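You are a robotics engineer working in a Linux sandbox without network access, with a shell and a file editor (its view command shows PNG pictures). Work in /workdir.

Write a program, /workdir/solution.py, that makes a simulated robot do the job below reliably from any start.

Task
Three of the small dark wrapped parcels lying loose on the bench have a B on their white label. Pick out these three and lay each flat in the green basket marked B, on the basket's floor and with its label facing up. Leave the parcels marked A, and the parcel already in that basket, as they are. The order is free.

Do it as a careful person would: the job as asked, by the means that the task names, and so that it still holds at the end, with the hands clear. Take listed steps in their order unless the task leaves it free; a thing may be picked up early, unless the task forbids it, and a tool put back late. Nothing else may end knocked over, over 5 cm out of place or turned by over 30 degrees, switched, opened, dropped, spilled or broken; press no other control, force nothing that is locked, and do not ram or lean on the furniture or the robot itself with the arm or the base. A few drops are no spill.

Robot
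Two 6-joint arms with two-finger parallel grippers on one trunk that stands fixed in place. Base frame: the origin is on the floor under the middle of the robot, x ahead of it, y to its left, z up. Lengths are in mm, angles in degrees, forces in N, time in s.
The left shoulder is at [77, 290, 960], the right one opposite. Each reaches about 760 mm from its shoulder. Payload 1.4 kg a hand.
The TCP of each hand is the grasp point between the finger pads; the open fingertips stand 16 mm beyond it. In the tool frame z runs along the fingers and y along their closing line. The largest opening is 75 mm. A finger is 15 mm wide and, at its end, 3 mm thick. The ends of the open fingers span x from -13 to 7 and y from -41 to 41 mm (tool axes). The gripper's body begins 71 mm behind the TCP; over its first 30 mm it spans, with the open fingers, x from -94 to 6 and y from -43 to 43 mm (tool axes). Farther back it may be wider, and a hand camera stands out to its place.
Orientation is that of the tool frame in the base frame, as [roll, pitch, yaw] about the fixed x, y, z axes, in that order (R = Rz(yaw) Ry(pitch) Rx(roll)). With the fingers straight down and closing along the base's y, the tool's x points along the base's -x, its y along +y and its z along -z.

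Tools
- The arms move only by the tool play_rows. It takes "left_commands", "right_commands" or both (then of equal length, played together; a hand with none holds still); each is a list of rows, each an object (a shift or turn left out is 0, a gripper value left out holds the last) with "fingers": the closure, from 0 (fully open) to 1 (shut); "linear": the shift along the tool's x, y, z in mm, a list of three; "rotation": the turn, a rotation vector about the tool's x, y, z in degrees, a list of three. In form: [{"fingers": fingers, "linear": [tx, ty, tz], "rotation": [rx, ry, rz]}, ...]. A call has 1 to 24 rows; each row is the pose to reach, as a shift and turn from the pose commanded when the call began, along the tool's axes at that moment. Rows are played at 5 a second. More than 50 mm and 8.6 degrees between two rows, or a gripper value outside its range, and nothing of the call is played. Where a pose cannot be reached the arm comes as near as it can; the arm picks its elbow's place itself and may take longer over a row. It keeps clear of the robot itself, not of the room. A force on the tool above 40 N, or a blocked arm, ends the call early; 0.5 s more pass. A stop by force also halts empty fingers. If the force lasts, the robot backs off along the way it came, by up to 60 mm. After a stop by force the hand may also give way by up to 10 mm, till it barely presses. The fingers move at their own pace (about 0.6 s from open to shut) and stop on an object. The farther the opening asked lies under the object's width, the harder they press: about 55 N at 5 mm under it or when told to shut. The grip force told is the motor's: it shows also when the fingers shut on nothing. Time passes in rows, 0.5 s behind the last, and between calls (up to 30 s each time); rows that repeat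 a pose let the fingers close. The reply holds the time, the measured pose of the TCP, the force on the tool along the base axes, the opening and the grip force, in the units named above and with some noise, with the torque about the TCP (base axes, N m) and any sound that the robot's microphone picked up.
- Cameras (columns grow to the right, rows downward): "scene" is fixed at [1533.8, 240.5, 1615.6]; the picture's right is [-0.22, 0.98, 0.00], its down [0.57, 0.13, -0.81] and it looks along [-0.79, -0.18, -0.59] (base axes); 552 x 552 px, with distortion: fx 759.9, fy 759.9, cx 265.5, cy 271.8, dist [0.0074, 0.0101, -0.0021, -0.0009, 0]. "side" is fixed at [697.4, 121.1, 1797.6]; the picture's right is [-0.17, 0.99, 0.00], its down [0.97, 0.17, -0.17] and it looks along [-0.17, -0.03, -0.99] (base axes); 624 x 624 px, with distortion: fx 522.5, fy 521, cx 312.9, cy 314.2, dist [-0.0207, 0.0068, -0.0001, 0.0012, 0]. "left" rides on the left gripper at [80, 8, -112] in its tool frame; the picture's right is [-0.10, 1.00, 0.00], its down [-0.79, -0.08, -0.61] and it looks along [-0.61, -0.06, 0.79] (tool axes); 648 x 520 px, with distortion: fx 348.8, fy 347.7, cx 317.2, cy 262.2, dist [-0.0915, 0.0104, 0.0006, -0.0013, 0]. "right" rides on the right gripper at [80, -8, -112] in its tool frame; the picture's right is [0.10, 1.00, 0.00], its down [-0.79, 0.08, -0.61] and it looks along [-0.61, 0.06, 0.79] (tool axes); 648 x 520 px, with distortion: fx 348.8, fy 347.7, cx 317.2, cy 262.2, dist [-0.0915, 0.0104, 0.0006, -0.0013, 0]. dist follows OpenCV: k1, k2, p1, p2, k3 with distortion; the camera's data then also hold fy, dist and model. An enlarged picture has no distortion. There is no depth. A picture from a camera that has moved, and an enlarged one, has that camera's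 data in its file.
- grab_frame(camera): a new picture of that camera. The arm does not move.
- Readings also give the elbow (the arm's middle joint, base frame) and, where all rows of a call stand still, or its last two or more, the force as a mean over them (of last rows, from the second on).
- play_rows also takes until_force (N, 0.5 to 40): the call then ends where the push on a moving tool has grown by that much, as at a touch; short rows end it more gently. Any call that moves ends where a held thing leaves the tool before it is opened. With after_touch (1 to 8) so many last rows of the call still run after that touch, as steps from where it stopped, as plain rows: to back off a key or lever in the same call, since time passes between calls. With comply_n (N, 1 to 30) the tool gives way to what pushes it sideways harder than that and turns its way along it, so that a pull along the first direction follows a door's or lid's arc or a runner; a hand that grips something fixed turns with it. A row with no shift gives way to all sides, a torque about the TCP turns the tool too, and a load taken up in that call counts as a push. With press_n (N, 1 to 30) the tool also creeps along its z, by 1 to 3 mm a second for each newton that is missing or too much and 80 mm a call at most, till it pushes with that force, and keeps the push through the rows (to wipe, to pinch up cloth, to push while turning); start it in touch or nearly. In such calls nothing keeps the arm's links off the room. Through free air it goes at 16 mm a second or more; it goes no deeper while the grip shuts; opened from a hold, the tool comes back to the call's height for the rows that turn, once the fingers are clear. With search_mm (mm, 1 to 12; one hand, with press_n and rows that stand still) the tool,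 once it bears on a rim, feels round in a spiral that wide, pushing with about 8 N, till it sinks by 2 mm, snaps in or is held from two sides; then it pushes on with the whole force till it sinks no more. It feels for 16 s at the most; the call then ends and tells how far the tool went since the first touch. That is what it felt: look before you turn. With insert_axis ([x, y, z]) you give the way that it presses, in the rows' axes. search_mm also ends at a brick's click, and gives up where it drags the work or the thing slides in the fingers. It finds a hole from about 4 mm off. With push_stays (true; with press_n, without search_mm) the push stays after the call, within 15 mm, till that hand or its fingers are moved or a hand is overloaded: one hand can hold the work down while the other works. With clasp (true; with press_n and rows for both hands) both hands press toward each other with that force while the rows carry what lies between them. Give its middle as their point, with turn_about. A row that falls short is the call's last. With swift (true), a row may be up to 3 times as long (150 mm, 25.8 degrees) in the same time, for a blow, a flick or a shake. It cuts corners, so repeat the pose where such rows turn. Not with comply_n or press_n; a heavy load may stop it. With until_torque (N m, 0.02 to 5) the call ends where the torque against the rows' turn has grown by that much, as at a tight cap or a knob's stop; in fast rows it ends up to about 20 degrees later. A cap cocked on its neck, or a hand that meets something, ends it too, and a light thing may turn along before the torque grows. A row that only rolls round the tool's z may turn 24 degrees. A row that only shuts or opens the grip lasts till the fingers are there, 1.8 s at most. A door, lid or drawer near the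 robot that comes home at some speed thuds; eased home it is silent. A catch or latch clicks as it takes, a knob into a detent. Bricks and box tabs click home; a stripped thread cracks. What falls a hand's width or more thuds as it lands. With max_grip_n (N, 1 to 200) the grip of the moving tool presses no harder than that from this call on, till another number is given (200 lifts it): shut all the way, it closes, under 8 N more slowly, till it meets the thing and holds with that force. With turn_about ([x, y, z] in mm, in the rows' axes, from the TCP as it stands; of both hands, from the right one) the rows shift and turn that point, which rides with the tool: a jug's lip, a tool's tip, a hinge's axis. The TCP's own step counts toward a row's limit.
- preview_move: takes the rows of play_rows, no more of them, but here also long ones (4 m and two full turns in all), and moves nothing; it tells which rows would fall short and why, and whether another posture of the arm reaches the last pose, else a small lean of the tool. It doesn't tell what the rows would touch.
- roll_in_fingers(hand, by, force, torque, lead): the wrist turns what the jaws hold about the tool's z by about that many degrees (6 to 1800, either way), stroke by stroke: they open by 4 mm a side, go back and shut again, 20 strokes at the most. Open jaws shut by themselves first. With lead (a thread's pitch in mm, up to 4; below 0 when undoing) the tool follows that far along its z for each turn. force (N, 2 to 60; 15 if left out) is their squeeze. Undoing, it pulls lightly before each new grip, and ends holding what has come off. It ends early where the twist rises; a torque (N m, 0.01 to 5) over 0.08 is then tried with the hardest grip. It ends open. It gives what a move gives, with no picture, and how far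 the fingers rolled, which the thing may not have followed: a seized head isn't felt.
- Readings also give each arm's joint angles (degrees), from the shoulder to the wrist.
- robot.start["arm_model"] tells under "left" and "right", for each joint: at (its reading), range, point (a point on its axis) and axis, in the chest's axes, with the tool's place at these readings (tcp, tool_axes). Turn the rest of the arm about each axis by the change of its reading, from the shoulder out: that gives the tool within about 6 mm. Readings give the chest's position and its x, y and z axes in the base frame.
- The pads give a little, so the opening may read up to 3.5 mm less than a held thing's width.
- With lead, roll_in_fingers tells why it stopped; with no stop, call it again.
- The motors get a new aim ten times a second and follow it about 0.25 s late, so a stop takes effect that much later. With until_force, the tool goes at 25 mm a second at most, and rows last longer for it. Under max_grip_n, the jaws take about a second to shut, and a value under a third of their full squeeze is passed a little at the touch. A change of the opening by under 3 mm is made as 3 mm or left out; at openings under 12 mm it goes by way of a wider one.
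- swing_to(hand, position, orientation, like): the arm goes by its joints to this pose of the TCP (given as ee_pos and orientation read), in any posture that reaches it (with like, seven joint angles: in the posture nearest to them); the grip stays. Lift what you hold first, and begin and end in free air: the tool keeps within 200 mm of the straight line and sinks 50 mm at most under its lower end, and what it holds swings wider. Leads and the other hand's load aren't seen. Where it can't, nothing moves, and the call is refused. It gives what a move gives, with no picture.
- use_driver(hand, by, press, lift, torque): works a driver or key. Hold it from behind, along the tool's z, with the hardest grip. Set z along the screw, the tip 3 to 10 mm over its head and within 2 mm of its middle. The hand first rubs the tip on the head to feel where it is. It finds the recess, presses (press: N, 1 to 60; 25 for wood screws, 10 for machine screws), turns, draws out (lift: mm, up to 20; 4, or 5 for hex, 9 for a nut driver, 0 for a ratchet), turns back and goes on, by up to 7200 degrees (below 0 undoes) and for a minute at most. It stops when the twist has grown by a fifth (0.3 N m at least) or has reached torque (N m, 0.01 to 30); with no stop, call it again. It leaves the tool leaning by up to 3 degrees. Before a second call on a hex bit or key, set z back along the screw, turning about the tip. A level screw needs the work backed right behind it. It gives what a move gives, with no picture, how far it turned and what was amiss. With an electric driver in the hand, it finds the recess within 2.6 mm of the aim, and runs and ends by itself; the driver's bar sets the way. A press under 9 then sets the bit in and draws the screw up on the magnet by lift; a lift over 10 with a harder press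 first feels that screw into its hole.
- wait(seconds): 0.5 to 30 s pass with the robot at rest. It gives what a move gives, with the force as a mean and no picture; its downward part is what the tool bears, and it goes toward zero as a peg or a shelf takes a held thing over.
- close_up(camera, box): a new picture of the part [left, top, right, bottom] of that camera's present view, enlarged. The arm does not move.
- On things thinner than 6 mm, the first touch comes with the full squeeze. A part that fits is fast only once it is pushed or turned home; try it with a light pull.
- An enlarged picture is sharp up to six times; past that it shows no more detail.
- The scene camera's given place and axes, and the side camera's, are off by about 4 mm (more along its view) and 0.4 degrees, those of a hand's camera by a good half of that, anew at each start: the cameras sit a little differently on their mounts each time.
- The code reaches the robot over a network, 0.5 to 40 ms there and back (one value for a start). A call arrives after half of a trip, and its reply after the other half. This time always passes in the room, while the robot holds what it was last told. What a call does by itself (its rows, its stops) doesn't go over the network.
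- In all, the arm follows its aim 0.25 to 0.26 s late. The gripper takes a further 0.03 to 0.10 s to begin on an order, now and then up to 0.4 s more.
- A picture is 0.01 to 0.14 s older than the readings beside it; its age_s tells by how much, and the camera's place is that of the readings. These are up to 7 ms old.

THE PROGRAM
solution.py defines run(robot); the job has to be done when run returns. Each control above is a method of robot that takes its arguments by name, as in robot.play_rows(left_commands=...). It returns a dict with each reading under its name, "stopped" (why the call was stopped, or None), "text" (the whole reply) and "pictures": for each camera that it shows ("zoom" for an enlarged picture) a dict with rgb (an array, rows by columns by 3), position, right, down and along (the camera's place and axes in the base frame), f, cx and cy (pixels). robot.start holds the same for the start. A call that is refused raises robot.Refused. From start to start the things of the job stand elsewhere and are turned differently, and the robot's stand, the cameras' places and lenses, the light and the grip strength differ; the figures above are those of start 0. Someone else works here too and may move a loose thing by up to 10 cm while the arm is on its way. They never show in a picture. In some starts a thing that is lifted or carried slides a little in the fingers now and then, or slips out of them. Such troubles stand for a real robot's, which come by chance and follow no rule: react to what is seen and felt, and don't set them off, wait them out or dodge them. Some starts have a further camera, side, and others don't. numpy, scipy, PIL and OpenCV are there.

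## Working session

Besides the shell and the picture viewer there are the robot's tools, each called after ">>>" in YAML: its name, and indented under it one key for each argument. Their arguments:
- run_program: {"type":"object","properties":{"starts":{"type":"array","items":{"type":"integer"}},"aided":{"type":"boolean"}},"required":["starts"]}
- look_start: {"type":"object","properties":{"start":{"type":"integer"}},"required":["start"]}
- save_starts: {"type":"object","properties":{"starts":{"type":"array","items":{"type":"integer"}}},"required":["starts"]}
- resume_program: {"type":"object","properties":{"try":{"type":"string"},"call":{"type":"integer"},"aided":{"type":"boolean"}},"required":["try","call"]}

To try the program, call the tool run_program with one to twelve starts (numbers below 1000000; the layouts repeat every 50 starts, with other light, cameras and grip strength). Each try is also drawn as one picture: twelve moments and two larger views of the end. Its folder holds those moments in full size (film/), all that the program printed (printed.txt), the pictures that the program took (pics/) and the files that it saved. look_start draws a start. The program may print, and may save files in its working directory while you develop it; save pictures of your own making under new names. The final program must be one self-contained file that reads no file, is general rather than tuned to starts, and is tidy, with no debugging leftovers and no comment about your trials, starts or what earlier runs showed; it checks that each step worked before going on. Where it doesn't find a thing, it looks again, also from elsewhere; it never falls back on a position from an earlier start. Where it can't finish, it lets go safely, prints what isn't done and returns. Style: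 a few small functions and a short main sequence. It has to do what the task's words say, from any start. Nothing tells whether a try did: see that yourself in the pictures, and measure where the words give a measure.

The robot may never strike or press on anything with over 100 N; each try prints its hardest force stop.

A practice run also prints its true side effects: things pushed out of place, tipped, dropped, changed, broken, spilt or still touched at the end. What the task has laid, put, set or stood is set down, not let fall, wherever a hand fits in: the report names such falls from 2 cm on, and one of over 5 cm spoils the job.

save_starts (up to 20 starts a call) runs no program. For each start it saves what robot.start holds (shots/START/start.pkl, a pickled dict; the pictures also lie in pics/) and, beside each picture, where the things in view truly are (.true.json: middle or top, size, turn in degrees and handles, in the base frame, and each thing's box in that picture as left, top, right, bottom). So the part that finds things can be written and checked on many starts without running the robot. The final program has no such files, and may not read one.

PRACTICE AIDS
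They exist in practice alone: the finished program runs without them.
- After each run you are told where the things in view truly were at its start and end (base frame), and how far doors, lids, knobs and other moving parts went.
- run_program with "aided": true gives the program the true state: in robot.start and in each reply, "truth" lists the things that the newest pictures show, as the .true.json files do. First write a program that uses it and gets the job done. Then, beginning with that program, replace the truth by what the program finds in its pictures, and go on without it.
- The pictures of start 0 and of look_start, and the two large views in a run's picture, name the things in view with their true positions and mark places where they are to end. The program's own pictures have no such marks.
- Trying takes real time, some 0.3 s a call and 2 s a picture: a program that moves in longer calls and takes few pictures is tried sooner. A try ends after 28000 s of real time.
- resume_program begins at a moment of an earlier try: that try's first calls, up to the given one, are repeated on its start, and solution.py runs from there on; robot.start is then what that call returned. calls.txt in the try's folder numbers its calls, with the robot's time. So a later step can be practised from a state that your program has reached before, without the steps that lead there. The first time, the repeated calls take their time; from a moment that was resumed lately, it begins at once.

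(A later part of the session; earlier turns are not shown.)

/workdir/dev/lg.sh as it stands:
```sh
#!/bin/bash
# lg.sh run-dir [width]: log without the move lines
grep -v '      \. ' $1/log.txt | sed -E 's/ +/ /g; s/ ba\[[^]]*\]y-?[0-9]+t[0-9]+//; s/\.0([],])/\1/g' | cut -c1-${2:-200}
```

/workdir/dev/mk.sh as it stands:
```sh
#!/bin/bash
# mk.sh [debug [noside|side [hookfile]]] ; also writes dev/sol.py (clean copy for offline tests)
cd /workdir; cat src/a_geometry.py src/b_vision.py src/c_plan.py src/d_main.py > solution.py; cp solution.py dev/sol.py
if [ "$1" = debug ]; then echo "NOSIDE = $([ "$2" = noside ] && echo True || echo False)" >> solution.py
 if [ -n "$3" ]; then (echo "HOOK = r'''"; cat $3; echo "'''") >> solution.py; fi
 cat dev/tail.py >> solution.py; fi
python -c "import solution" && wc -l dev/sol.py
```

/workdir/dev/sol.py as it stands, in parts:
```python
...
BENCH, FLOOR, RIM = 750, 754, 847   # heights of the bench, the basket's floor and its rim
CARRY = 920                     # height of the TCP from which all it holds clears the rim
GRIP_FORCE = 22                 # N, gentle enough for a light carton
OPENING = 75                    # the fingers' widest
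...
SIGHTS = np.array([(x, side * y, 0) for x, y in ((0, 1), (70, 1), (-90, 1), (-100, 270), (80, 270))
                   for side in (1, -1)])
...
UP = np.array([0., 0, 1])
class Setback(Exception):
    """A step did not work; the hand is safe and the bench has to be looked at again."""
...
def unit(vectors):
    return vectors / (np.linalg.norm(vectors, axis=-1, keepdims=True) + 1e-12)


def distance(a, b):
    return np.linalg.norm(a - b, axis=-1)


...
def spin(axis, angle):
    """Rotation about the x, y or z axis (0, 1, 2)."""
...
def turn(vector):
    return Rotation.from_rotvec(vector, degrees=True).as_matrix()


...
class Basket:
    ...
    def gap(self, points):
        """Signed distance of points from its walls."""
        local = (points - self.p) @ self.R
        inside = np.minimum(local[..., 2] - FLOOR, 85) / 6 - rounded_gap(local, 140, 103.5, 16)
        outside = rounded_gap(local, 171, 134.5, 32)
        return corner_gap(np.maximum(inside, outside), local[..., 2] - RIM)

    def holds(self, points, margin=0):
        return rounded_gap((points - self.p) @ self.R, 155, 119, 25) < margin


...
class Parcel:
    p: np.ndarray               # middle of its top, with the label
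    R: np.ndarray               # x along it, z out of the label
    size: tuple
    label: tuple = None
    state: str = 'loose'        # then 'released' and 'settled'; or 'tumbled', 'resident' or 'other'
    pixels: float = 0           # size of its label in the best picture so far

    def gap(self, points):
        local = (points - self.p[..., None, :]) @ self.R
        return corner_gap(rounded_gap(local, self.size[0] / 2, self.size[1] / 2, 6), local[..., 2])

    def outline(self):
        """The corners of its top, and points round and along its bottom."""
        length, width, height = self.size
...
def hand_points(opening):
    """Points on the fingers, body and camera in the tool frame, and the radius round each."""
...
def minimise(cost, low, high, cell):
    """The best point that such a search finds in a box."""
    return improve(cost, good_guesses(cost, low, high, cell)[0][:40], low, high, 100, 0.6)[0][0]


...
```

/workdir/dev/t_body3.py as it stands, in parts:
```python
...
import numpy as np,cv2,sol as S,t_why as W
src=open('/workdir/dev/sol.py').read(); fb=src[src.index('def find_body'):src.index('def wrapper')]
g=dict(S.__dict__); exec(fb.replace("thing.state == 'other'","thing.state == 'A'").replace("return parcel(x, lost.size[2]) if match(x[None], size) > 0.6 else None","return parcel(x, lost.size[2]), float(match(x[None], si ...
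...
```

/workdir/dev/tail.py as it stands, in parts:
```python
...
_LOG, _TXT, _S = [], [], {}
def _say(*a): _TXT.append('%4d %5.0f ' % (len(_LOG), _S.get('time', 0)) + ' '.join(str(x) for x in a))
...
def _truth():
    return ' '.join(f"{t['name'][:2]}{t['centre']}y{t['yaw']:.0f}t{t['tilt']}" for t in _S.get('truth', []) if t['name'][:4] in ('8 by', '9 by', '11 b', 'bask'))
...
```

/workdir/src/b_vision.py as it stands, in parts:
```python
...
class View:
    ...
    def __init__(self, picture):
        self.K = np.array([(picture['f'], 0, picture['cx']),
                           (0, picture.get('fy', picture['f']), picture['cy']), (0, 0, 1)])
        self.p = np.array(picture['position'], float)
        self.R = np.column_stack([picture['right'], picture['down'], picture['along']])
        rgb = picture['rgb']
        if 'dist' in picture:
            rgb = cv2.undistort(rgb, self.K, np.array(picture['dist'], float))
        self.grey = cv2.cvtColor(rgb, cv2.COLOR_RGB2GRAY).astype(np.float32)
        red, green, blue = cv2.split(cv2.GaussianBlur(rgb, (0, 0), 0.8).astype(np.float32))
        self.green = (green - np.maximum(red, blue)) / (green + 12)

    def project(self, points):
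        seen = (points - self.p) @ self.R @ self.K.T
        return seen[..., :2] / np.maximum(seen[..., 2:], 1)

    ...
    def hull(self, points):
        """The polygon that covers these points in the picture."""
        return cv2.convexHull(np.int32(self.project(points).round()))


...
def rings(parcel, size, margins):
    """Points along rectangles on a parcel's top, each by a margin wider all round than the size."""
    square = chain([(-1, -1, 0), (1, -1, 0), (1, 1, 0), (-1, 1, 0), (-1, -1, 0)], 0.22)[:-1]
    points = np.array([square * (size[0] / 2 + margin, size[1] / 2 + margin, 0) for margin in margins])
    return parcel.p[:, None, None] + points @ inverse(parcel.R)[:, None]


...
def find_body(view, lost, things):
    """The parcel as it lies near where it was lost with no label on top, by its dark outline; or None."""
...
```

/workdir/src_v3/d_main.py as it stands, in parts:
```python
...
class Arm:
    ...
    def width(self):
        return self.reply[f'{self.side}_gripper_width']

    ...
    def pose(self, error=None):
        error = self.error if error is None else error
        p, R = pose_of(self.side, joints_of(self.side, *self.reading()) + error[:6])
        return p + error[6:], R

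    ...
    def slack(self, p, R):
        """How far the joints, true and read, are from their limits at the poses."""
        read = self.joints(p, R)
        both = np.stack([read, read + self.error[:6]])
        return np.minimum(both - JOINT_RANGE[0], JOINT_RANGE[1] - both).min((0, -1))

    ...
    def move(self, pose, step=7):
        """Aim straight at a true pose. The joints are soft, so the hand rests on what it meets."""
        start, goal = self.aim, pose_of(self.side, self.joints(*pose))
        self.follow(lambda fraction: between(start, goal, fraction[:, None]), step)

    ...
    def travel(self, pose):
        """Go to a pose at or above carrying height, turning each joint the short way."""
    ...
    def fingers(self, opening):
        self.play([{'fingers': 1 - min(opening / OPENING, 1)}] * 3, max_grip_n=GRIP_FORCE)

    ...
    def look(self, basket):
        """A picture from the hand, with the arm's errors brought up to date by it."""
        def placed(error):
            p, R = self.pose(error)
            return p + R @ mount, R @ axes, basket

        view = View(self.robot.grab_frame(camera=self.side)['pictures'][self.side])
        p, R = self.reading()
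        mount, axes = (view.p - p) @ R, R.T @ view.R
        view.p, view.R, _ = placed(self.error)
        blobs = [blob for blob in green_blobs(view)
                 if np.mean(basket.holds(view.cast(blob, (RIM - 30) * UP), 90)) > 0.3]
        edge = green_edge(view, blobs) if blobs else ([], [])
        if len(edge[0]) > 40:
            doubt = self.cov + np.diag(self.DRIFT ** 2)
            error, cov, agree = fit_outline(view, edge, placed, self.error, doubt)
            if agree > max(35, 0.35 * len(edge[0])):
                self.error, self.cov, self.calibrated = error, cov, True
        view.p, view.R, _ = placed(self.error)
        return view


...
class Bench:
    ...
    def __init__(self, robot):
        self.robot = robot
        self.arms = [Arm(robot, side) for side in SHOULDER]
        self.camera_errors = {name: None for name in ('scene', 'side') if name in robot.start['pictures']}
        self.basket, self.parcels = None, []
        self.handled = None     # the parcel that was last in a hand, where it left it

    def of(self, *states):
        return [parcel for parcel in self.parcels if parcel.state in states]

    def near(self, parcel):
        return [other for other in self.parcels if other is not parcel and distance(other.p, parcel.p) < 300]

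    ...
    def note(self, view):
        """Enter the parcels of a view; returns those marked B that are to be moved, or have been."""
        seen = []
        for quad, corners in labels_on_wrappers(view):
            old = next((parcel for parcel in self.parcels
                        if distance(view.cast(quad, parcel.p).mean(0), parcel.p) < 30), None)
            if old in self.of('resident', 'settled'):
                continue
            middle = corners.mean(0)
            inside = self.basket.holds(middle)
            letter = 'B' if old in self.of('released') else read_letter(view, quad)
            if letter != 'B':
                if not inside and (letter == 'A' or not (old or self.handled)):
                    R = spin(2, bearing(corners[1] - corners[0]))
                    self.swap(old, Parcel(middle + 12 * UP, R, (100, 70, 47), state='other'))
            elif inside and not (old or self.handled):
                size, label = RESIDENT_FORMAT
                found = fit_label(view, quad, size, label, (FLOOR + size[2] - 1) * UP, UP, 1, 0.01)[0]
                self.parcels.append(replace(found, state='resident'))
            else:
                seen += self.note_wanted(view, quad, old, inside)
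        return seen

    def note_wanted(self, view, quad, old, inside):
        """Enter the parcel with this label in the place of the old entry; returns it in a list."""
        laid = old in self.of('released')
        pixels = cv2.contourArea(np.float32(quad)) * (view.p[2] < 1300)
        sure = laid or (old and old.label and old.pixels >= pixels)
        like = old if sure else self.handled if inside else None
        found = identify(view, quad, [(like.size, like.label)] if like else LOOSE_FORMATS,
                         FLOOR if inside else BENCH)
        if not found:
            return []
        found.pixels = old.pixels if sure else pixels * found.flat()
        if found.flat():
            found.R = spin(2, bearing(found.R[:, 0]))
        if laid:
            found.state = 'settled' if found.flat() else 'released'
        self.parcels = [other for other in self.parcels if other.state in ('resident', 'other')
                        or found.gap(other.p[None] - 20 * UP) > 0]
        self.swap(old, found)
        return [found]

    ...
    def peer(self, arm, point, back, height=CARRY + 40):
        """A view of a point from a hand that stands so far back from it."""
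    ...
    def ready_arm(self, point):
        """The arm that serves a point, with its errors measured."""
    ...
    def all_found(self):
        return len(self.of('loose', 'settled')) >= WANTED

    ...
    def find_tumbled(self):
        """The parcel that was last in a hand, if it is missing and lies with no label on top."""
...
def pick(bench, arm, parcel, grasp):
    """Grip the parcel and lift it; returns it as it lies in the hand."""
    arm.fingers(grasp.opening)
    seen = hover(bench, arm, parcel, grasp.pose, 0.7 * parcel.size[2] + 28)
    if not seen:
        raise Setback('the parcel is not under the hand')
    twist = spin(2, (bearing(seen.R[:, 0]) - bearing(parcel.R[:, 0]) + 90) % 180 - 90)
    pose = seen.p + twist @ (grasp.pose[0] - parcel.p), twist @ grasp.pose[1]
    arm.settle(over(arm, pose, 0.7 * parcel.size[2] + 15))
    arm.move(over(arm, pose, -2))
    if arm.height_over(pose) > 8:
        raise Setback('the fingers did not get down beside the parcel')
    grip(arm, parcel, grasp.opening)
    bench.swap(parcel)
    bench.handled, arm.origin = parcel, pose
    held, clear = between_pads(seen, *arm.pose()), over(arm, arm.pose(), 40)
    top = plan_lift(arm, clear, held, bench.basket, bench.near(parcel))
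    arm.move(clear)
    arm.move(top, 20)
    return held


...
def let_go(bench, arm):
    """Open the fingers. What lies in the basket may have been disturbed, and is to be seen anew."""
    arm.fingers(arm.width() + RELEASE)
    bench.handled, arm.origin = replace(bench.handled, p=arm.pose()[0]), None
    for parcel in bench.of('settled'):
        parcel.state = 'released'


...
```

View /workdir/dev/v1.png

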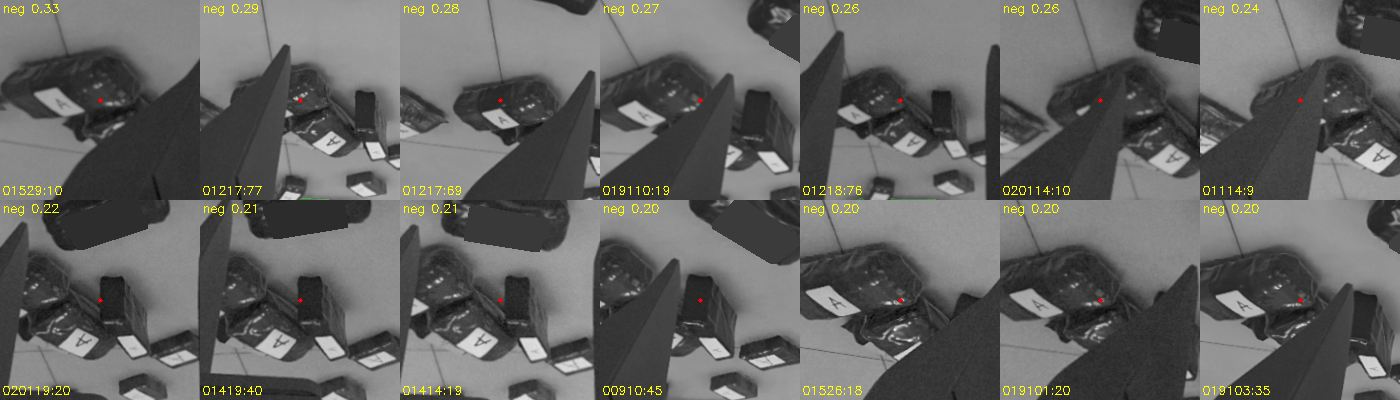

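```bash
cd /workdir && cp -r src src_v4 && python - <<'E'
def sub(p,old,new):
    s=open(p).read(); assert s.count(old)==1,(p,old,s.count(old)); open(p,'w').write(s.replace(old,new))
a,b,c,d=['src/%s.py'%n for n in('a_geometry','b_vision','c_plan','d_main')]
sub(a,"""    pixels: float = 0           # size""","""    letter: str = 'B'
    pixels: float = 0           # size""")
sub(b,"""        self.green = (green - np.maximum(red, blue)) / (green + 12)
""","""        self.green = (green - np.maximum(red, blue)) / (green + 12)
        self.fingers = []       # the outlines of those that stand in front of the camera
""")
s=open(b).read(); old=s[s.index('def find_body'):s.index('def wrapper')]
new='''def find_body(view, lost, basket, things):
    """The parcel as it lies near where it was lost with no label on top, by its dark outline; or None."""
    def parcel(x, height):
        middle = lost.p * (1, 1, 0) + x * (1, 1, 0) + (BENCH + height) * UP
        return replace(lost, p=middle, R=spin(2, x[..., 2]), state='tumbled')

    def match(x, size):
        top, around = np.split(rings(parcel(x, size[2] - 3), size, (-4, -7, 0, 3)), 2, 1)
        down = (size[2] - 8) * UP * (np.sum((around - top) * (view.p - around), -1, keepdims=True) > 0)
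        pixels = view.project(np.array([top, top - down, around - down]))
        top, side, around = map_coordinates(light, [pixels[..., 1], pixels[..., 0]], order=0, cval=np.nan)
        edge = np.nan_to_num(np.tanh(2 * (around - side)) - 0.5 * (top > np.log(0.55)))
        sides, middle = edge.mean(1).reshape(len(x), 4, -1).mean(2), parcel(x, 0).p
        amid_others = np.any([thing.gap(middle) < 50 for thing in things if thing.letter == 'A'], 0)
        unlikely = amid_others | (middle[:, 0] < basket.p[0] - FRONT) | (unit(view.p - middle)[:, 2] < 0.6)
        return (2 * sides.mean(1) + sides.min(1)) / 3 - unlikely

    hidden = np.zeros(view.grey.shape, np.uint8)
    for outline in view.fingers + [thing.outline() for thing in things]:
        if (outline.mean(0) - view.p) @ view.R[:, 2] > 80:
            cv2.fillConvexPoly(hidden, view.hull(outline), 1)
    light = np.log((cv2.GaussianBlur(view.grey, (0, 0), 1) + 5) / np.percentile(view.grey, 80))
    light += np.clip(4 * view.green, 0, 1)
    light[cv2.dilate(hidden, np.ones((9, 9), np.uint8)) > 0] = np.nan
    reach = np.array([130, 130, 90])
    fits = [(minimise(lambda x: -match(x, size), -reach, reach, (20, 20, 45)), size)
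            for size in (lost.size, np.take(lost.size, (0, 2, 1)))]
    x, size = max(fits, key=lambda fit: match(fit[0][None], fit[1]))
    return parcel(x, lost.size[2]) if match(x[None], size) > 0.42 else None


'''
sub(b,old,new)
sub(a,"""CARRY = 920 ""","""FRONT = 215                     # how far before the basket's middle a parcel can lie on the bench
CARRY = 920 """)
sub(d,"""        view.p, view.R, _ = placed(self.error)
        return view
""","""        view.p, view.R, _ = placed(self.error)
        p, R = self.pose()
        view.fingers = np.split(p + hand_points(self.width())[0][:-6] @ R.T, 2)
        return view
""")
sub(d,"(100, 70, 47), state='other'))","(100, 70, 47), None, 'other', letter))")
E
python - <<'E'
import sys; sys.path.insert(0,'/workdir/dev')
import numpy as np, sol as S
p,r=S.hand_points(75); h=np.split(p[:-6],2)[0]; print(len(p),h.mean(0),(h.mean(0)-(80,8,-112))@(-.61,-.06,.79))
E
grep -n "def find_tumbled" -A 14 src/d_main.py
```

```text
68 [-29.46774194  49.19354839 -35.80645161] 124.49661290322581
285:    def find_tumbled(self):
286-        """The parcel that was last in a hand, if it is missing and lies with no label on top."""
287-        if self.all_found() or not self.handled:
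288-            return None
289-        sights = [point for point in self.basket.p + SIGHTS if distance(point[:2], self.handled.p[:2]) < 280]
290-        for point in [*self.handled.p + np.outer((0, -70, 70), (1, 0, 0)), *sights]:
291-            arm = self.ready_arm(point)
292-            found = find_body(self.peer(arm, point, 70), replace(self.handled, p=point), self.parcels)
293-            if found := found and find_body(self.peer(arm, found.p, 30, CARRY), found, self.parcels):
294-                return found
295-        return None
296-
297-
298-# ---------------------------------------------------------------- the job
299-
```

```bash
cd /workdir && grep -n "handled" src/*.py && python - <<'E'
def sub(p,old,new):
    s=open(p).read(); assert s.count(old)==1,(p,old,s.count(old)); open(p,'w').write(s.replace(old,new))
d='src/d_main.py'
s=open(d).read(); old=s[s.index('    def find_tumbled'):s.index('\n\n# ---------------------------------------------------------------- the job')]
new='''    def find_tumbled(self):
        """A parcel that has been in a hand, if one is missing and lies with no label on top."""
        def spot(near, back, height):
            view = self.peer(self.ready_arm(near.p), near.p, back, height)
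            self.note(view)
            return None if self.all_found() else find_body(view, near, self.basket, self.parcels)

        if not self.handled:
            return None
        sizes = [parcel.size for parcel in self.of('loose', 'settled')]
        lost = min(reversed(self.handled), key=lambda parcel: sizes.count(parcel.size))
        sights = [point for point in self.basket.p + SIGHTS if distance(point[:2], lost.p[:2]) < 280]
        for point in [*lost.p + np.outer((0, -70, 70), (1, 0, 0)), *sights]:
            found = not self.all_found() and spot(replace(lost, p=point), 70, CARRY + 40)
            if found := found and spot(found, 50, CARRY):
                return found
        return None
'''
sub(d,old,new)
sub(d,"self.handled = None     # the parcel that was last in a hand, where it left it","self.handled = []       # the parcels that have been in a hand, where they left it")
sub(d,"like = old if sure else self.handled if inside else None","like = old if sure else self.handled[-1] if inside and self.handled else None")
sub(d,"    bench.handled, arm.origin = parcel, pose\n","    bench.handled.append(parcel)\n    arm.origin = pose\n")
sub(d,"bench.handled, arm.origin = replace(bench.handled, p=arm.pose()[0]), None","bench.handled[-1], arm.origin = replace(bench.handled[-1], p=arm.pose()[0]), None")
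E
cat > dev/h5.py <<'E'
# test harness: one parcel is tipped and let fall on purpose near where it was taken
_pk = pick
def pick(bench, arm, parcel, grasp):
    held = _pk(bench, arm, parcel, grasp)
    rng = np.random.default_rng(int(abs(bench.robot.start['right_ee_pos'][1] * 10) + abs(bench.robot.start['left_ee_pos'][0] * 1000)))
    _S['n'] = _S.get('n', 0) + 1
    if _S['n'] == 1 + rng.integers(3):
        p, R = arm.pose()
        for _ in range(200):
            q = p * (1, 1, 0) + (*rng.uniform(-50, 70, 1), arm.outward * rng.uniform(-20, 70), 905)
            Q = turn(R[:, 2] * 0) @ turn(unit(np.cross(R[:, 1], UP)) * rng.choice([-1, 1]) * rng.uniform(50, 75)) @ R
            if arm.slack(q, Q) > 3 and not bench.basket.holds(q, 70) and q[0] > bench.basket.p[0] - 110: break
        else: q, Q = p, R
        arm.travel((q + 30 * UP, Q)); arm.move((q, Q), 20)
        arm.fingers(OPENING); arm.fingers(0)
        _say('DROP', _S['n'], q - bench.basket.p, _truth())
        raise Setback('the parcel slipped out')
    return held
ROUNDS = 14
E
dev/mk.sh debug side dev/h5.py; awk 'length>110' src/*.py
```

```text
src/d_main.py:139:        self.handled = None     # the parcel that was last in a hand, where it left it
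src/d_main.py:166:                if not inside and (letter == 'A' or not (old or self.handled)):
src/d_main.py:169:            elif inside and not (old or self.handled):
src/d_main.py:182:        like = old if sure else self.handled if inside else None
src/d_main.py:287:        if self.all_found() or not self.handled:
src/d_main.py:289:        sights = [point for point in self.basket.p + SIGHTS if distance(point[:2], self.handled.p[:2]) < 280]
src/d_main.py:290:        for point in [*self.handled.p + np.outer((0, -70, 70), (1, 0, 0)), *sights]:
src/d_main.py:292:            found = find_body(self.peer(arm, point, 70), replace(self.handled, p=point), self.parcels)
src/d_main.py:359:    bench.handled, arm.origin = parcel, pose
src/d_main.py:384:    bench.handled, arm.origin = replace(bench.handled, p=arm.pose()[0]), None
1248 dev/sol.py
```

>>> run_program:
  starts: [150,151,152,153,154,155,156,157,159,160]
  aided: true

```text
start 150: the program ran to its end; ended at 495 s after 290 calls; force stops 0; side effects: none; picture: runs/021_start150/film.png
truly, at the start (base frame, mm): 8 by 4 by 2 cm boxed parcel middle [511.0, 343.0, 762.0], turned 163.0 degrees; basket middle [640.0, -20.0, 800.0], turned -90.0 degrees; 9 by 6 by 3 cm bundled parcel middle [696.0, 297.0, 767.0], turned -115.0 degrees; 11 by 5 by 4 cm bundled parcel middle [480.0, -337.0, 771.0], turned 144.0 degrees
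truly, at the end (base frame, mm): 8 by 4 by 2 cm boxed parcel middle [580.0, -78.0, 765.0], turned -180.0 degrees; basket middle [640.0, -20.0, 800.0], turned -90.0 degrees; 9 by 6 by 3 cm bundled parcel middle [569.0, 13.0, 770.0], turned -177.0 degrees; 11 by 5 by 4 cm bundled parcel middle [645.0, -47.0, 775.0], turned -91.0 degrees; unsealed soft mailer middle [570.0, 568.0, 765.0], turned -90.0 degrees
truly, parts that move: parcel counter add key slides from 0 (shut) to 2 (open) mm: -0 at the start, -0 to -0 on the way, -0 at the end; parcel counter clear key slides from 0 (shut) to 2 (open) mm: -0 at the start, -0 to -0 on the way, -0 at the end; label printer print key slides from 0 (shut) to 2 (open) mm: -0 at the start, -0 to -0 on the way, -0 at the end; label printer power key slides from 0 (shut) to 2 (open) mm: -0 at the start, -0 to -0 on the way, -0 at the end; label printer lid turns from 0 (shut) to 105 (open) degrees: -0 at the start, -0 to -0 on the way, -0 at the end; top pedestal drawer slides from 0 (shut) to 455 (open) mm: 0 at the start, 0 to 0 on the way, 0 at the end; parcel scale tare button slides from 0 (shut) to 2 (open) mm: -0 at the start, -0 to -0 on the way, -0 at the end
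Trying again: the parcel slipped out.
Trying again: the parcel is not under the hand.
Trying again: a parcel is not where it was.
All parcels marked B lie flat and label up in the basket.

start 151: the program ran to its end; ended at 188 s after 126 calls; force stops 0; side effects: none; picture: runs/021_start151/film.png
truly, at the start (base frame, mm): 8 by 4 by 2 cm boxed parcel middle [407.0, 265.0, 762.0], turned -14.0 degrees; basket middle [590.0, -20.0, 800.0], turned -90.0 degrees; 9 by 6 by 3 cm bundled parcel middle [539.0, 249.0, 767.0], turned -24.0 degrees; 11 by 5 by 4 cm bundled parcel middle [561.0, -227.0, 771.0], turned 53.0 degrees; unsealed soft mailer middle [520.0, 568.0, 765.0], turned -90.0 degrees; 13 by 7 by 5 cm bundled parcel middle [675.0, 16.0, 778.0], turned -90.0 degrees
truly, at the end (base frame, mm): 8 by 4 by 2 cm boxed parcel middle [516.0, 28.0, 765.0], turned -87.0 degrees; basket middle [590.0, -20.0, 800.0], turned -90.0 degrees; 9 by 6 by 3 cm bundled parcel middle [509.0, -70.0, 770.0], turned -7.0 degrees; 11 by 5 by 4 cm bundled parcel middle [601.0, -55.0, 775.0], turned 85.0 degrees; unsealed soft mailer middle [524.0, 580.0, 761.0]
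truly, parts that move: parcel counter add key slides from 0 (shut) to 2 (open) mm: -0 at the start, -0 to -0 on the way, -0 at the end; parcel counter clear key slides from 0 (shut) to 2 (open) mm: -0 at the start, -0 to -0 on the way, -0 at the end; label printer print key slides from 0 (shut) to 2 (open) mm: -0 at the start, -0 to -0 on the way, -0 at the end; label printer power key slides from 0 (shut) to 2 (open) mm: -0 at the start, -0 to -0 on the way, -0 at the end; top pedestal drawer slides from 0 (shut) to 455 (open) mm: 0 at the start, 0 to 0 on the way, 0 at the end; bag sealer time dial turns from -60 (shut) to 60 (open) degrees: -60 at the start, -60 to -60 on the way, -60 at the end; bag sealer arm turns from -22 (shut) to 0 (open) degrees: -22 at the start, -22 to -22 on the way, -22 at the end
Trying again: the parcel slipped out.
All parcels marked B lie flat and label up in the basket.

start 152: the program ran to its end; ended at 438 s after 262 calls; force stops 0; side effects: inbound parcel tipped; inbound parcel was dropped, not set down; picture: runs/021_start152/film.png
truly, at the start (base frame, mm): 8 by 4 by 2 cm boxed parcel middle [444.0, 211.0, 762.0], turned -153.0 degrees; basket middle [540.0, -20.0, 800.0], turned -90.0 degrees; 9 by 6 by 3 cm bundled parcel middle [505.0, 330.0, 767.0], turned 114.0 degrees; 11 by 5 by 4 cm bundled parcel middle [452.0, -324.0, 771.0], turned 155.0 degrees; 13 by 7 by 5 cm bundled parcel middle [625.0, 16.0, 778.0], turned -90.0 degrees; unsealed soft mailer middle [470.0, 568.0, 765.0], turned -90.0 degrees; parcel counter add key middle [699.0, 374.0, 781.0], slid to -0.0 (shut 0.0, open 2.0)
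truly, at the end (base frame, mm): 8 by 4 by 2 cm boxed parcel middle [474.0, 16.0, 765.0], turned 95.0 degrees; basket middle [540.0, -20.0, 800.0], turned -90.0 degrees; 9 by 6 by 3 cm bundled parcel middle [732.0, 287.0, 767.0], turned 149.0 degrees; 11 by 5 by 4 cm bundled parcel middle [541.0, -57.0, 775.0], turned -100.0 degrees; unsealed soft mailer middle [470.0, 568.0, 765.0], turned -90.0 degrees; 13 by 6 by 4 cm bundled parcel middle [626.0, -441.0, 772.0], turned -62.0 degrees
truly, parts that move: parcel counter add key slides from 0 (shut) to 2 (open) mm: -0 at the start, -0 to -0 on the way, -0 at the end; parcel counter clear key slides from 0 (shut) to 2 (open) mm: -0 at the start, -0 to -0 on the way, -0 at the end; label printer power key slides from 0 (shut) to 2 (open) mm: -0 at the start, -0 to -0 on the way, -0 at the end; label printer print key slides from 0 (shut) to 2 (open) mm: -0 at the start, -0 to -0 on the way, -0 at the end; label printer lid turns from 0 (shut) to 105 (open) degrees: -0 at the start, -0 to -0 on the way, -0 at the end; parcel scale tare button slides from 0 (shut) to 2 (open) mm: -0 at the start, -0 to -0 on the way, -0 at the end
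Trying again: the parcel slipped out.
Trying again: the parcel slipped out.
Not done: 1 of the parcels marked B not seen flat and label up in the basket.

start 153: the program ran to its end; ended at 359 s after 207 calls; force stops 0; side effects: none; picture: runs/021_start153/film.png
truly, at the start (base frame, mm): 8 by 4 by 2 cm boxed parcel middle [498.0, 396.0, 762.0], turned 91.0 degrees; basket middle [640.0, 30.0, 800.0], turned -90.0 degrees; 9 by 6 by 3 cm bundled parcel middle [695.0, 233.0, 767.0], turned 84.0 degrees; 11 by 5 by 4 cm bundled parcel middle [537.0, -229.0, 771.0], turned -115.0 degrees; unsealed soft mailer middle [570.0, 618.0, 765.0], turned -90.0 degrees
truly, at the end (base frame, mm): 8 by 4 by 2 cm boxed parcel middle [638.0, 82.0, 765.0], turned -81.0 degrees; basket middle [640.0, 30.0, 800.0], turned -90.0 degrees; 9 by 6 by 3 cm bundled parcel middle [562.0, 67.0, 770.0], turned -179.0 degrees; 11 by 5 by 4 cm bundled parcel middle [575.0, -15.0, 775.0], turned -177.0 degrees; unsealed soft mailer middle [570.0, 618.0, 765.0], turned -90.0 degrees
truly, parts that move: parcel counter add key slides from 0 (shut) to 2 (open) mm: -0 at the start, -0 to -0 on the way, -0 at the end; parcel counter clear key slides from 0 (shut) to 2 (open) mm: -0 at the start, -0 to -0 on the way, -0 at the end; label printer print key slides from 0 (shut) to 2 (open) mm: -0 at the start, -0 to -0 on the way, -0 at the end; top pedestal drawer slides from 0 (shut) to 455 (open) mm: 0 at the start, 0 to 0 on the way, 0 at the end; label printer lid turns from 0 (shut) to 105 (open) degrees: -0 at the start, -0 to -0 on the way, -0 at the end; label printer power key slides from 0 (shut) to 2 (open) mm: -0 at the start, -0 to -0 on the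 way, -0 at the end; parcel scale tare button slides from 0 (shut) to 2 (open) mm: -0 at the start, -0 to -0 on the way, -0 at the end
Trying again: the parcel slipped out.
All parcels marked B lie flat and label up in the basket.

start 154: the program ran to its end; ended at 606 s after 356 calls; force stops 0; side effects: none; picture: runs/021_start154/film.png
truly, at the start (base frame, mm): 8 by 4 by 2 cm boxed parcel middle [454.0, 366.0, 762.0], turned 95.0 degrees; basket middle [640.0, 30.0, 800.0], turned -90.0 degrees; 9 by 6 by 3 cm bundled parcel middle [596.0, 258.0, 767.0], turned -154.0 degrees; 11 by 5 by 4 cm bundled parcel middle [487.0, -190.0, 771.0], turned 76.0 degrees; unsealed soft mailer middle [570.0, 618.0, 765.0], turned -90.0 degrees
truly, at the end (base frame, mm): 8 by 4 by 2 cm boxed parcel middle [546.0, -29.0, 765.0], turned -5.0 degrees; basket middle [640.0, 30.0, 800.0], turned -90.0 degrees; 9 by 6 by 3 cm bundled parcel middle [556.0, 85.0, 770.0], turned -179.0 degrees; 11 by 5 by 4 cm bundled parcel middle [627.0, -5.0, 775.0], turned -95.0 degrees; unsealed soft mailer middle [570.0, 618.0, 765.0], turned -90.0 degrees
truly, parts that move: parcel counter add key slides from 0 (shut) to 2 (open) mm: -0 at the start, -0 to -0 on the way, -0 at the end; parcel counter clear key slides from 0 (shut) to 2 (open) mm: -0 at the start, -0 to -0 on the way, -0 at the end; label printer print key slides from 0 (shut) to 2 (open) mm: -0 at the start, -0 to -0 on the way, -0 at the end; label printer power key slides from 0 (shut) to 2 (open) mm: -0 at the start, -0 to -0 on the way, -0 at the end
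Trying again: the parcel is not under the hand.
Trying again: a parcel is not where it was.
Trying again: the parcel slipped out.
Trying again: the parcel slipped out.
Trying again: the parcel slipped out.
All parcels marked B lie flat and label up in the basket.

start 155: the program ran to its end; ended at 227 s after 143 calls; force stops 0; side effects: none; picture: runs/021_start155/film.png
truly, at the start (base frame, mm): 8 by 4 by 2 cm boxed parcel middle [368.0, 265.0, 762.0], turned 82.0 degrees; basket middle [540.0, -70.0, 800.0], turned -90.0 degrees; 9 by 6 by 3 cm bundled parcel middle [652.0, 173.0, 767.0], turned -15.0 degrees; 11 by 5 by 4 cm bundled parcel middle [490.0, -362.0, 771.0], turned 45.0 degrees; 13 by 7 by 5 cm bundled parcel middle [625.0, -34.0, 778.0], turned -90.0 degrees
truly, at the end (base frame, mm): 8 by 4 by 2 cm boxed parcel middle [459.0, -14.0, 765.0], turned -6.0 degrees; basket middle [540.0, -70.0, 800.0], turned -90.0 degrees; 9 by 6 by 3 cm bundled parcel middle [470.0, -115.0, 770.0], turned -13.0 degrees; 11 by 5 by 4 cm bundled parcel middle [535.0, -34.0, 775.0], turned 78.0 degrees; unsealed soft mailer middle [470.0, 518.0, 765.0], turned -90.0 degrees; 13 by 6 by 4 cm bundled parcel middle [626.0, -491.0, 772.0], turned -62.0 degrees
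truly, parts that move: parcel counter add key slides from 0 (shut) to 2 (open) mm: -0 at the start, -0 to -0 on the way, -0 at the end; parcel counter clear key slides from 0 (shut) to 2 (open) mm: -0 at the start, -0 to -0 on the way, -0 at the end; label printer print key slides from 0 (shut) to 2 (open) mm: -0 at the start, -0 to -0 on the way, -0 at the end; label printer power key slides from 0 (shut) to 2 (open) mm: -0 at the start, -0 to -0 on the way, -0 at the end; parcel scale tare button slides from 0 (shut) to 2 (open) mm: -0 at the start, -0 to -0 on the way, -0 at the end; label printer lid turns from 0 (shut) to 105 (open) degrees: -0 at the start, -0 to -0 on the way, -0 at the end; bag sealer time dial turns from -60 (shut) to 60 (open) degrees: -60 at the start, -60 to -60 on the way, -60 at the end
Trying again: the parcel is not under the hand.
Trying again: a parcel is not where it was.
Trying again: the parcel slipped out.
All parcels marked B lie flat and label up in the basket.

start 156: the program ran to its end; ended at 229 s after 156 calls; force stops 0; side effects: none; picture: runs/021_start156/film.png
truly, at the start (base frame, mm): 8 by 4 by 2 cm boxed parcel middle [378.0, 280.0, 762.0], turned 73.0 degrees; basket middle [540.0, 30.0, 800.0], turned -90.0 degrees; 9 by 6 by 3 cm bundled parcel middle [575.0, 377.0, 767.0], turned -150.0 degrees; 11 by 5 by 4 cm bundled parcel middle [445.0, -267.0, 771.0], turned 25.0 degrees; 13 by 7 by 5 cm bundled parcel middle [625.0, 66.0, 778.0], turned -90.0 degrees; unsealed soft mailer middle [470.0, 618.0, 765.0], turned -90.0 degrees; parcel counter add key middle [699.0, 424.0, 781.0], slid to -0.0 (shut 0.0, open 2.0)
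truly, at the end (base frame, mm): 8 by 4 by 2 cm boxed parcel middle [456.0, 86.0, 765.0], turned -92.0 degrees; basket middle [540.0, 30.0, 800.0], turned -90.0 degrees; 9 by 6 by 3 cm bundled parcel middle [533.0, 61.0, 770.0], turned 93.0 degrees; 11 by 5 by 4 cm bundled parcel middle [465.0, -25.0, 775.0], turned -1.0 degrees; unsealed soft mailer middle [470.0, 618.0, 765.0], turned -90.0 degrees; 13 by 6 by 4 cm bundled parcel middle [626.0, -391.0, 772.0], turned -62.0 degrees
truly, parts that move: parcel counter add key slides from 0 (shut) to 2 (open) mm: -0 at the start, -0 to -0 on the way, -0 at the end; parcel counter clear key slides from 0 (shut) to 2 (open) mm: -0 at the start, -0 to -0 on the way, -0 at the end; label printer print key slides from 0 (shut) to 2 (open) mm: -0 at the start, -0 to -0 on the way, -0 at the end; label printer lid turns from 0 (shut) to 105 (open) degrees: -0 at the start, -0 to -0 on the way, -0 at the end; label printer power key slides from 0 (shut) to 2 (open) mm: -0 at the start, -0 to -0 on the way, -0 at the end; parcel scale tare button slides from 0 (shut) to 2 (open) mm: -0 at the start, -0 to -0 on the way, -0 at the end
Trying again: the parcel is not under the hand.
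Trying again: a parcel is not where it was.
Trying again: the fingers did not get down beside the parcel.
Trying again: the parcel slipped out.
All parcels marked B lie flat and label up in the basket.

start 157: the program ran to its end; ended at 353 s after 184 calls; force stops 0; side effects: parcel tipped; parcel was dropped, not set down; 8 by 4 by 2 cm boxed parcel was let fall 14 cm into its place; picture: runs/021_start157/film.png
truly, at the start (base frame, mm): 8 by 4 by 2 cm boxed parcel middle [509.0, 103.0, 762.0], turned -5.0 degrees; basket middle [640.0, -70.0, 800.0], turned -90.0 degrees; 9 by 6 by 3 cm bundled parcel middle [610.0, 132.0, 767.0], turned 58.0 degrees; 11 by 5 by 4 cm bundled parcel middle [461.0, -353.0, 771.0], turned -57.0 degrees; unsealed soft mailer middle [570.0, 518.0, 765.0], turned -90.0 degrees
truly, at the end (base frame, mm): 8 by 4 by 2 cm boxed parcel middle [448.0, 132.0, 762.0], turned -171.0 degrees; basket middle [640.0, -70.0, 800.0], turned -90.0 degrees; 9 by 6 by 3 cm bundled parcel middle [567.0, -31.0, 770.0], turned -6.0 degrees; 11 by 5 by 4 cm bundled parcel middle [638.0, -93.0, 775.0], turned 91.0 degrees; unsealed soft mailer middle [570.0, 518.0, 765.0], turned -90.0 degrees
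truly, parts that move: parcel counter add key slides from 0 (shut) to 2 (open) mm: -0 at the start, -0 to -0 on the way, -0 at the end; parcel counter clear key slides from 0 (shut) to 2 (open) mm: -0 at the start, -0 to -0 on the way, -0 at the end; parcel scale tare button slides from 0 (shut) to 2 (open) mm: -0 at the start, -0 to -0 on the way, -0 at the end; label printer print key slides from 0 (shut) to 2 (open) mm: -0 at the start, -0 to -0 on the way, -0 at the end; label printer power key slides from 0 (shut) to 2 (open) mm: -0 at the start, -0 to -0 on the way, -0 at the end; label printer lid turns from 0 (shut) to 105 (open) degrees: -0 at the start, -0 to -0 on the way, -0 at the end
Trying again: the parcel slipped out.
Not done: 1 of the parcels marked B not seen flat and label up in the basket.

start 159: the program ran to its end; ended at 427 s after 242 calls; force stops 0; side effects: none; picture: runs/021_start159/film.png
truly, at the start (base frame, mm): 8 by 4 by 2 cm boxed parcel middle [535.0, 309.0, 762.0], turned 107.0 degrees; basket middle [640.0, -20.0, 800.0], turned -90.0 degrees; 9 by 6 by 3 cm bundled parcel middle [695.0, 207.0, 767.0], turned -85.0 degrees; 11 by 5 by 4 cm bundled parcel middle [570.0, -357.0, 771.0], turned 87.0 degrees
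truly, at the end (base frame, mm): 8 by 4 by 2 cm boxed parcel middle [553.0, -78.0, 765.0], turned 177.0 degrees; basket middle [640.0, -20.0, 800.0], turned -90.0 degrees; 9 by 6 by 3 cm bundled parcel middle [564.0, 15.0, 770.0], turned 0.0 degrees; 11 by 5 by 4 cm bundled parcel middle [640.0, -54.0, 775.0], turned 85.0 degrees; unsealed soft mailer middle [570.0, 568.0, 765.0], turned -90.0 degrees
truly, parts that move: parcel counter add key slides from 0 (shut) to 2 (open) mm: -0 at the start, -0 to -0 on the way, -0 at the end; parcel counter clear key slides from 0 (shut) to 2 (open) mm: -0 at the start, -0 to -0 on the way, -0 at the end; label printer print key slides from 0 (shut) to 2 (open) mm: -0 at the start, -0 to -0 on the way, -0 at the end; label printer power key slides from 0 (shut) to 2 (open) mm: -0 at the start, -0 to -0 on the way, -0 at the end; top pedestal drawer slides from 0 (shut) to 455 (open) mm: 0 at the start, 0 to 0 on the way, 0 at the end; label printer lid turns from 0 (shut) to 105 (open) degrees: -0 at the start, -0 to -0 on the way, -0 at the end; parcel scale tare button slides from 0 (shut) to 2 (open) mm: -0 at the start, -0 to -0 on the way, -0 at the end
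Trying again: the parcel slipped out.
Trying again: the parcel is not under the hand.
Trying again: a parcel is not where it was.
Trying again: a parcel is not where it was.
Trying again: the fingers did not shut to the width of the parcel.
All parcels marked B lie flat and label up in the basket.

start 160: the program ran to its end; ended at 473 s after 256 calls; force stops 0; side effects: parcel tipped; parcel was dropped, not set down; 8 by 4 by 2 cm boxed parcel was let fall 12 cm into its place; picture: runs/021_start160/film.png
truly, at the start (base frame, mm): 8 by 4 by 2 cm boxed parcel middle [489.0, 180.0, 762.0], turned 160.0 degrees; basket middle [640.0, -70.0, 800.0], turned -90.0 degrees; 9 by 6 by 3 cm bundled parcel middle [750.0, 173.0, 767.0], turned 127.0 degrees; 11 by 5 by 4 cm bundled parcel middle [619.0, -316.0, 771.0], turned -127.0 degrees; unsealed soft mailer middle [570.0, 518.0, 765.0], turned -90.0 degrees
truly, at the end (base frame, mm): 8 by 4 by 2 cm boxed parcel middle [572.0, 392.0, 762.0], turned -38.0 degrees; basket middle [640.0, -70.0, 800.0], turned -90.0 degrees; 9 by 6 by 3 cm bundled parcel middle [559.0, -37.0, 770.0], turned 173.0 degrees; 11 by 5 by 4 cm bundled parcel middle [583.0, -125.0, 775.0], turned -172.0 degrees; unsealed soft mailer middle [571.0, 522.0, 765.0], turned -92.0 degrees
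truly, parts that move: parcel counter add key slides from 0 (shut) to 2 (open) mm: -0 at the start, -0 to -0 on the way, -0 at the end; parcel counter clear key slides from 0 (shut) to 2 (open) mm: -0 at the start, -0 to -0 on the way, -0 at the end; label printer print key slides from 0 (shut) to 2 (open) mm: -0 at the start, -0 to -0 on the way, -0 at the end; parcel scale tare button slides from 0 (shut) to 2 (open) mm: -0 at the start, -0 to -0 on the way, -0 at the end; label printer power key slides from 0 (shut) to 2 (open) mm: -0 at the start, -0 to -0 on the way, -0 at the end; label printer lid turns from 0 (shut) to 105 (open) degrees: -0 at the start, -0 to -0 on the way, -0 at the end
Trying again: the parcel slipped out.
Not done: 1 of the parcels marked B not seen flat and label up in the basket.
```

```bash
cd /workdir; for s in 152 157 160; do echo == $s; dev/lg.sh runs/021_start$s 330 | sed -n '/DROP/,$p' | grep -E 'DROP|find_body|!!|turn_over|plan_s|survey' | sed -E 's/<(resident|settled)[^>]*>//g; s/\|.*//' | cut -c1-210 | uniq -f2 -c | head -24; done
```

```text
== 152
      1  64 100 DROP 2 [-55.2 342.8 905. ] 8 [444, 211, 762]y-153t0 9 [732, 287, 767]y149t176 11[540, -57, 775]y-100t0
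      1  64 100 !! handle_next the parcel slipped out 8 [444, 211, 762]y-153t0 9 [732, 287, 767]y149t176 11[540, -57, 775]y-100t0
      1  104 176 survey B[534.1 -25.4]   <loose 78 [432.5 200.8 774.6] y27 t0 m1.6> others [(736, -312), (773, -250), (462, 539), (722, -381), (632, -455), (704, -596)] 
      4  107 182 find_body NONE 
      1  115 190 find_body <tumbled 86 [717.9 287.6 783. ] y-31 t0> 
      1  117 192 find_body NONE 
      1  131 213 !! pick the parcel slipped out 8 [436, 208, 762]y-154t0 9 [732, 287, 767]y149t176 11[540, -57, 775]y-100t0
      1  131 213 !! handle_next the parcel slipped out 8 [436, 208, 762]y-154t0 9 [732, 287, 767]y149t176 11[540, -57, 775]y-100t0
      1  176 296 survey B[534.1 -25.4]   <loose 78 [416.4 200.5 784.1] y25 t0 m6.9> others [(736, -312), (687, -380), (462, 539), (774, -238), (722, -380), (632, -454), (704, -595)] 
      4  178 297 find_body NONE 
      1  186 306 find_body <tumbled 86 [717.3 288. 783. ] y-33 t0> 
      1  188 308 find_body NONE 
      1  248 417 survey B[534.1 -25.4]    others [(736, -312), (774, -238), (687, -380), (462, 539), (722, -380), (705, -595), (633, -454)] 
      4  251 423 find_body NONE 
      1  259 431 find_body <tumbled 86 [716.8 288.1 783. ] y-31 t0> 
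      1  261 433 find_body NONE 
== 157
      1  119 206 DROP 3 [-65.4 251.5 905. ] 8 [448, 132, 762]y-171t180 9 [567, -31, 770]y-6t0 11[638, -93, 775]y91t0
      1  119 206 !! handle_next the parcel slipped out 8 [448, 132, 762]y-171t180 9 [567, -31, 770]y-6t0 11[638, -93, 775]y91t0
      1  159 292 survey B[636.2 -72.7]    others [(731, -506), (813, -435), (800, -650)] 
      9  162 299 find_body NONE 
== 160
      1  60 95 DROP 2 [-26.6 280.5 905. ] 8 [572, 392, 762]y-38t180 9 [750, 173, 767]y127t0 11[583, -125, 775]y-172t0
      1  60 95 !! handle_next the parcel slipped out 8 [572, 392, 762]y-38t180 9 [750, 173, 767]y127t0 11[583, -125, 775]y-172t0
      1  102 184 survey B[641.7 -69.2]   <loose 86 [750.8 174.8 785.3] y128 t0 m4.0> others [(881, -293), (845, -365), (1026, -352), (813, -650), (810, -650), (576, 500), (737, -502), (807, -643), (819, -430)] 
      5  105 192 find_body NONE 
      1  115 202 plan_slide [749.1 174.2 796.5] -> [589.1 242. 796.5] [ 12.6 55. -22.8] 
      1  169 315 survey B[641.7 -69.2]   <loose 86 [596.1 230.2 786.7] y128 t0 m1.9> others [(881, -293), (845, -365), (1026, -352), (810, -650), (807, -643), (576, 500), (739, -503), (809, -646), (821, -431)] 
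      5  172 322 find_body NONE 
      1  244 452 survey B[641.7 -69.2]    others [(881, -293), (845, -365), (1026, -352), (807, -643), (809, -646), (576, 500), (829, -428), (738, -503), (809, -646), (820, -431)] 
      5  247 460 find_body NONE 
```

```bash
cd /workdir/dev && grep -E ' find_body' ../runs/021_start157/log.txt | cut -c1-30 | tr '\n' ';'; python pv.py 3 full 021_start152:115 021_start152:117 021_start157:162 021_start157:164 021_start160:105 021_start160:107
```

```text
 162   299 find_body NONE ; 164   300 find_body NONE ; 166   303 find_body NONE ; 168   306 find_body NONE ; 172   317 find_body NONE ; 175   328 find_body NONE ; 178   338 find_body NONE ; 181   346 find_body NONE ; 183   348 find_body NONE ;
```

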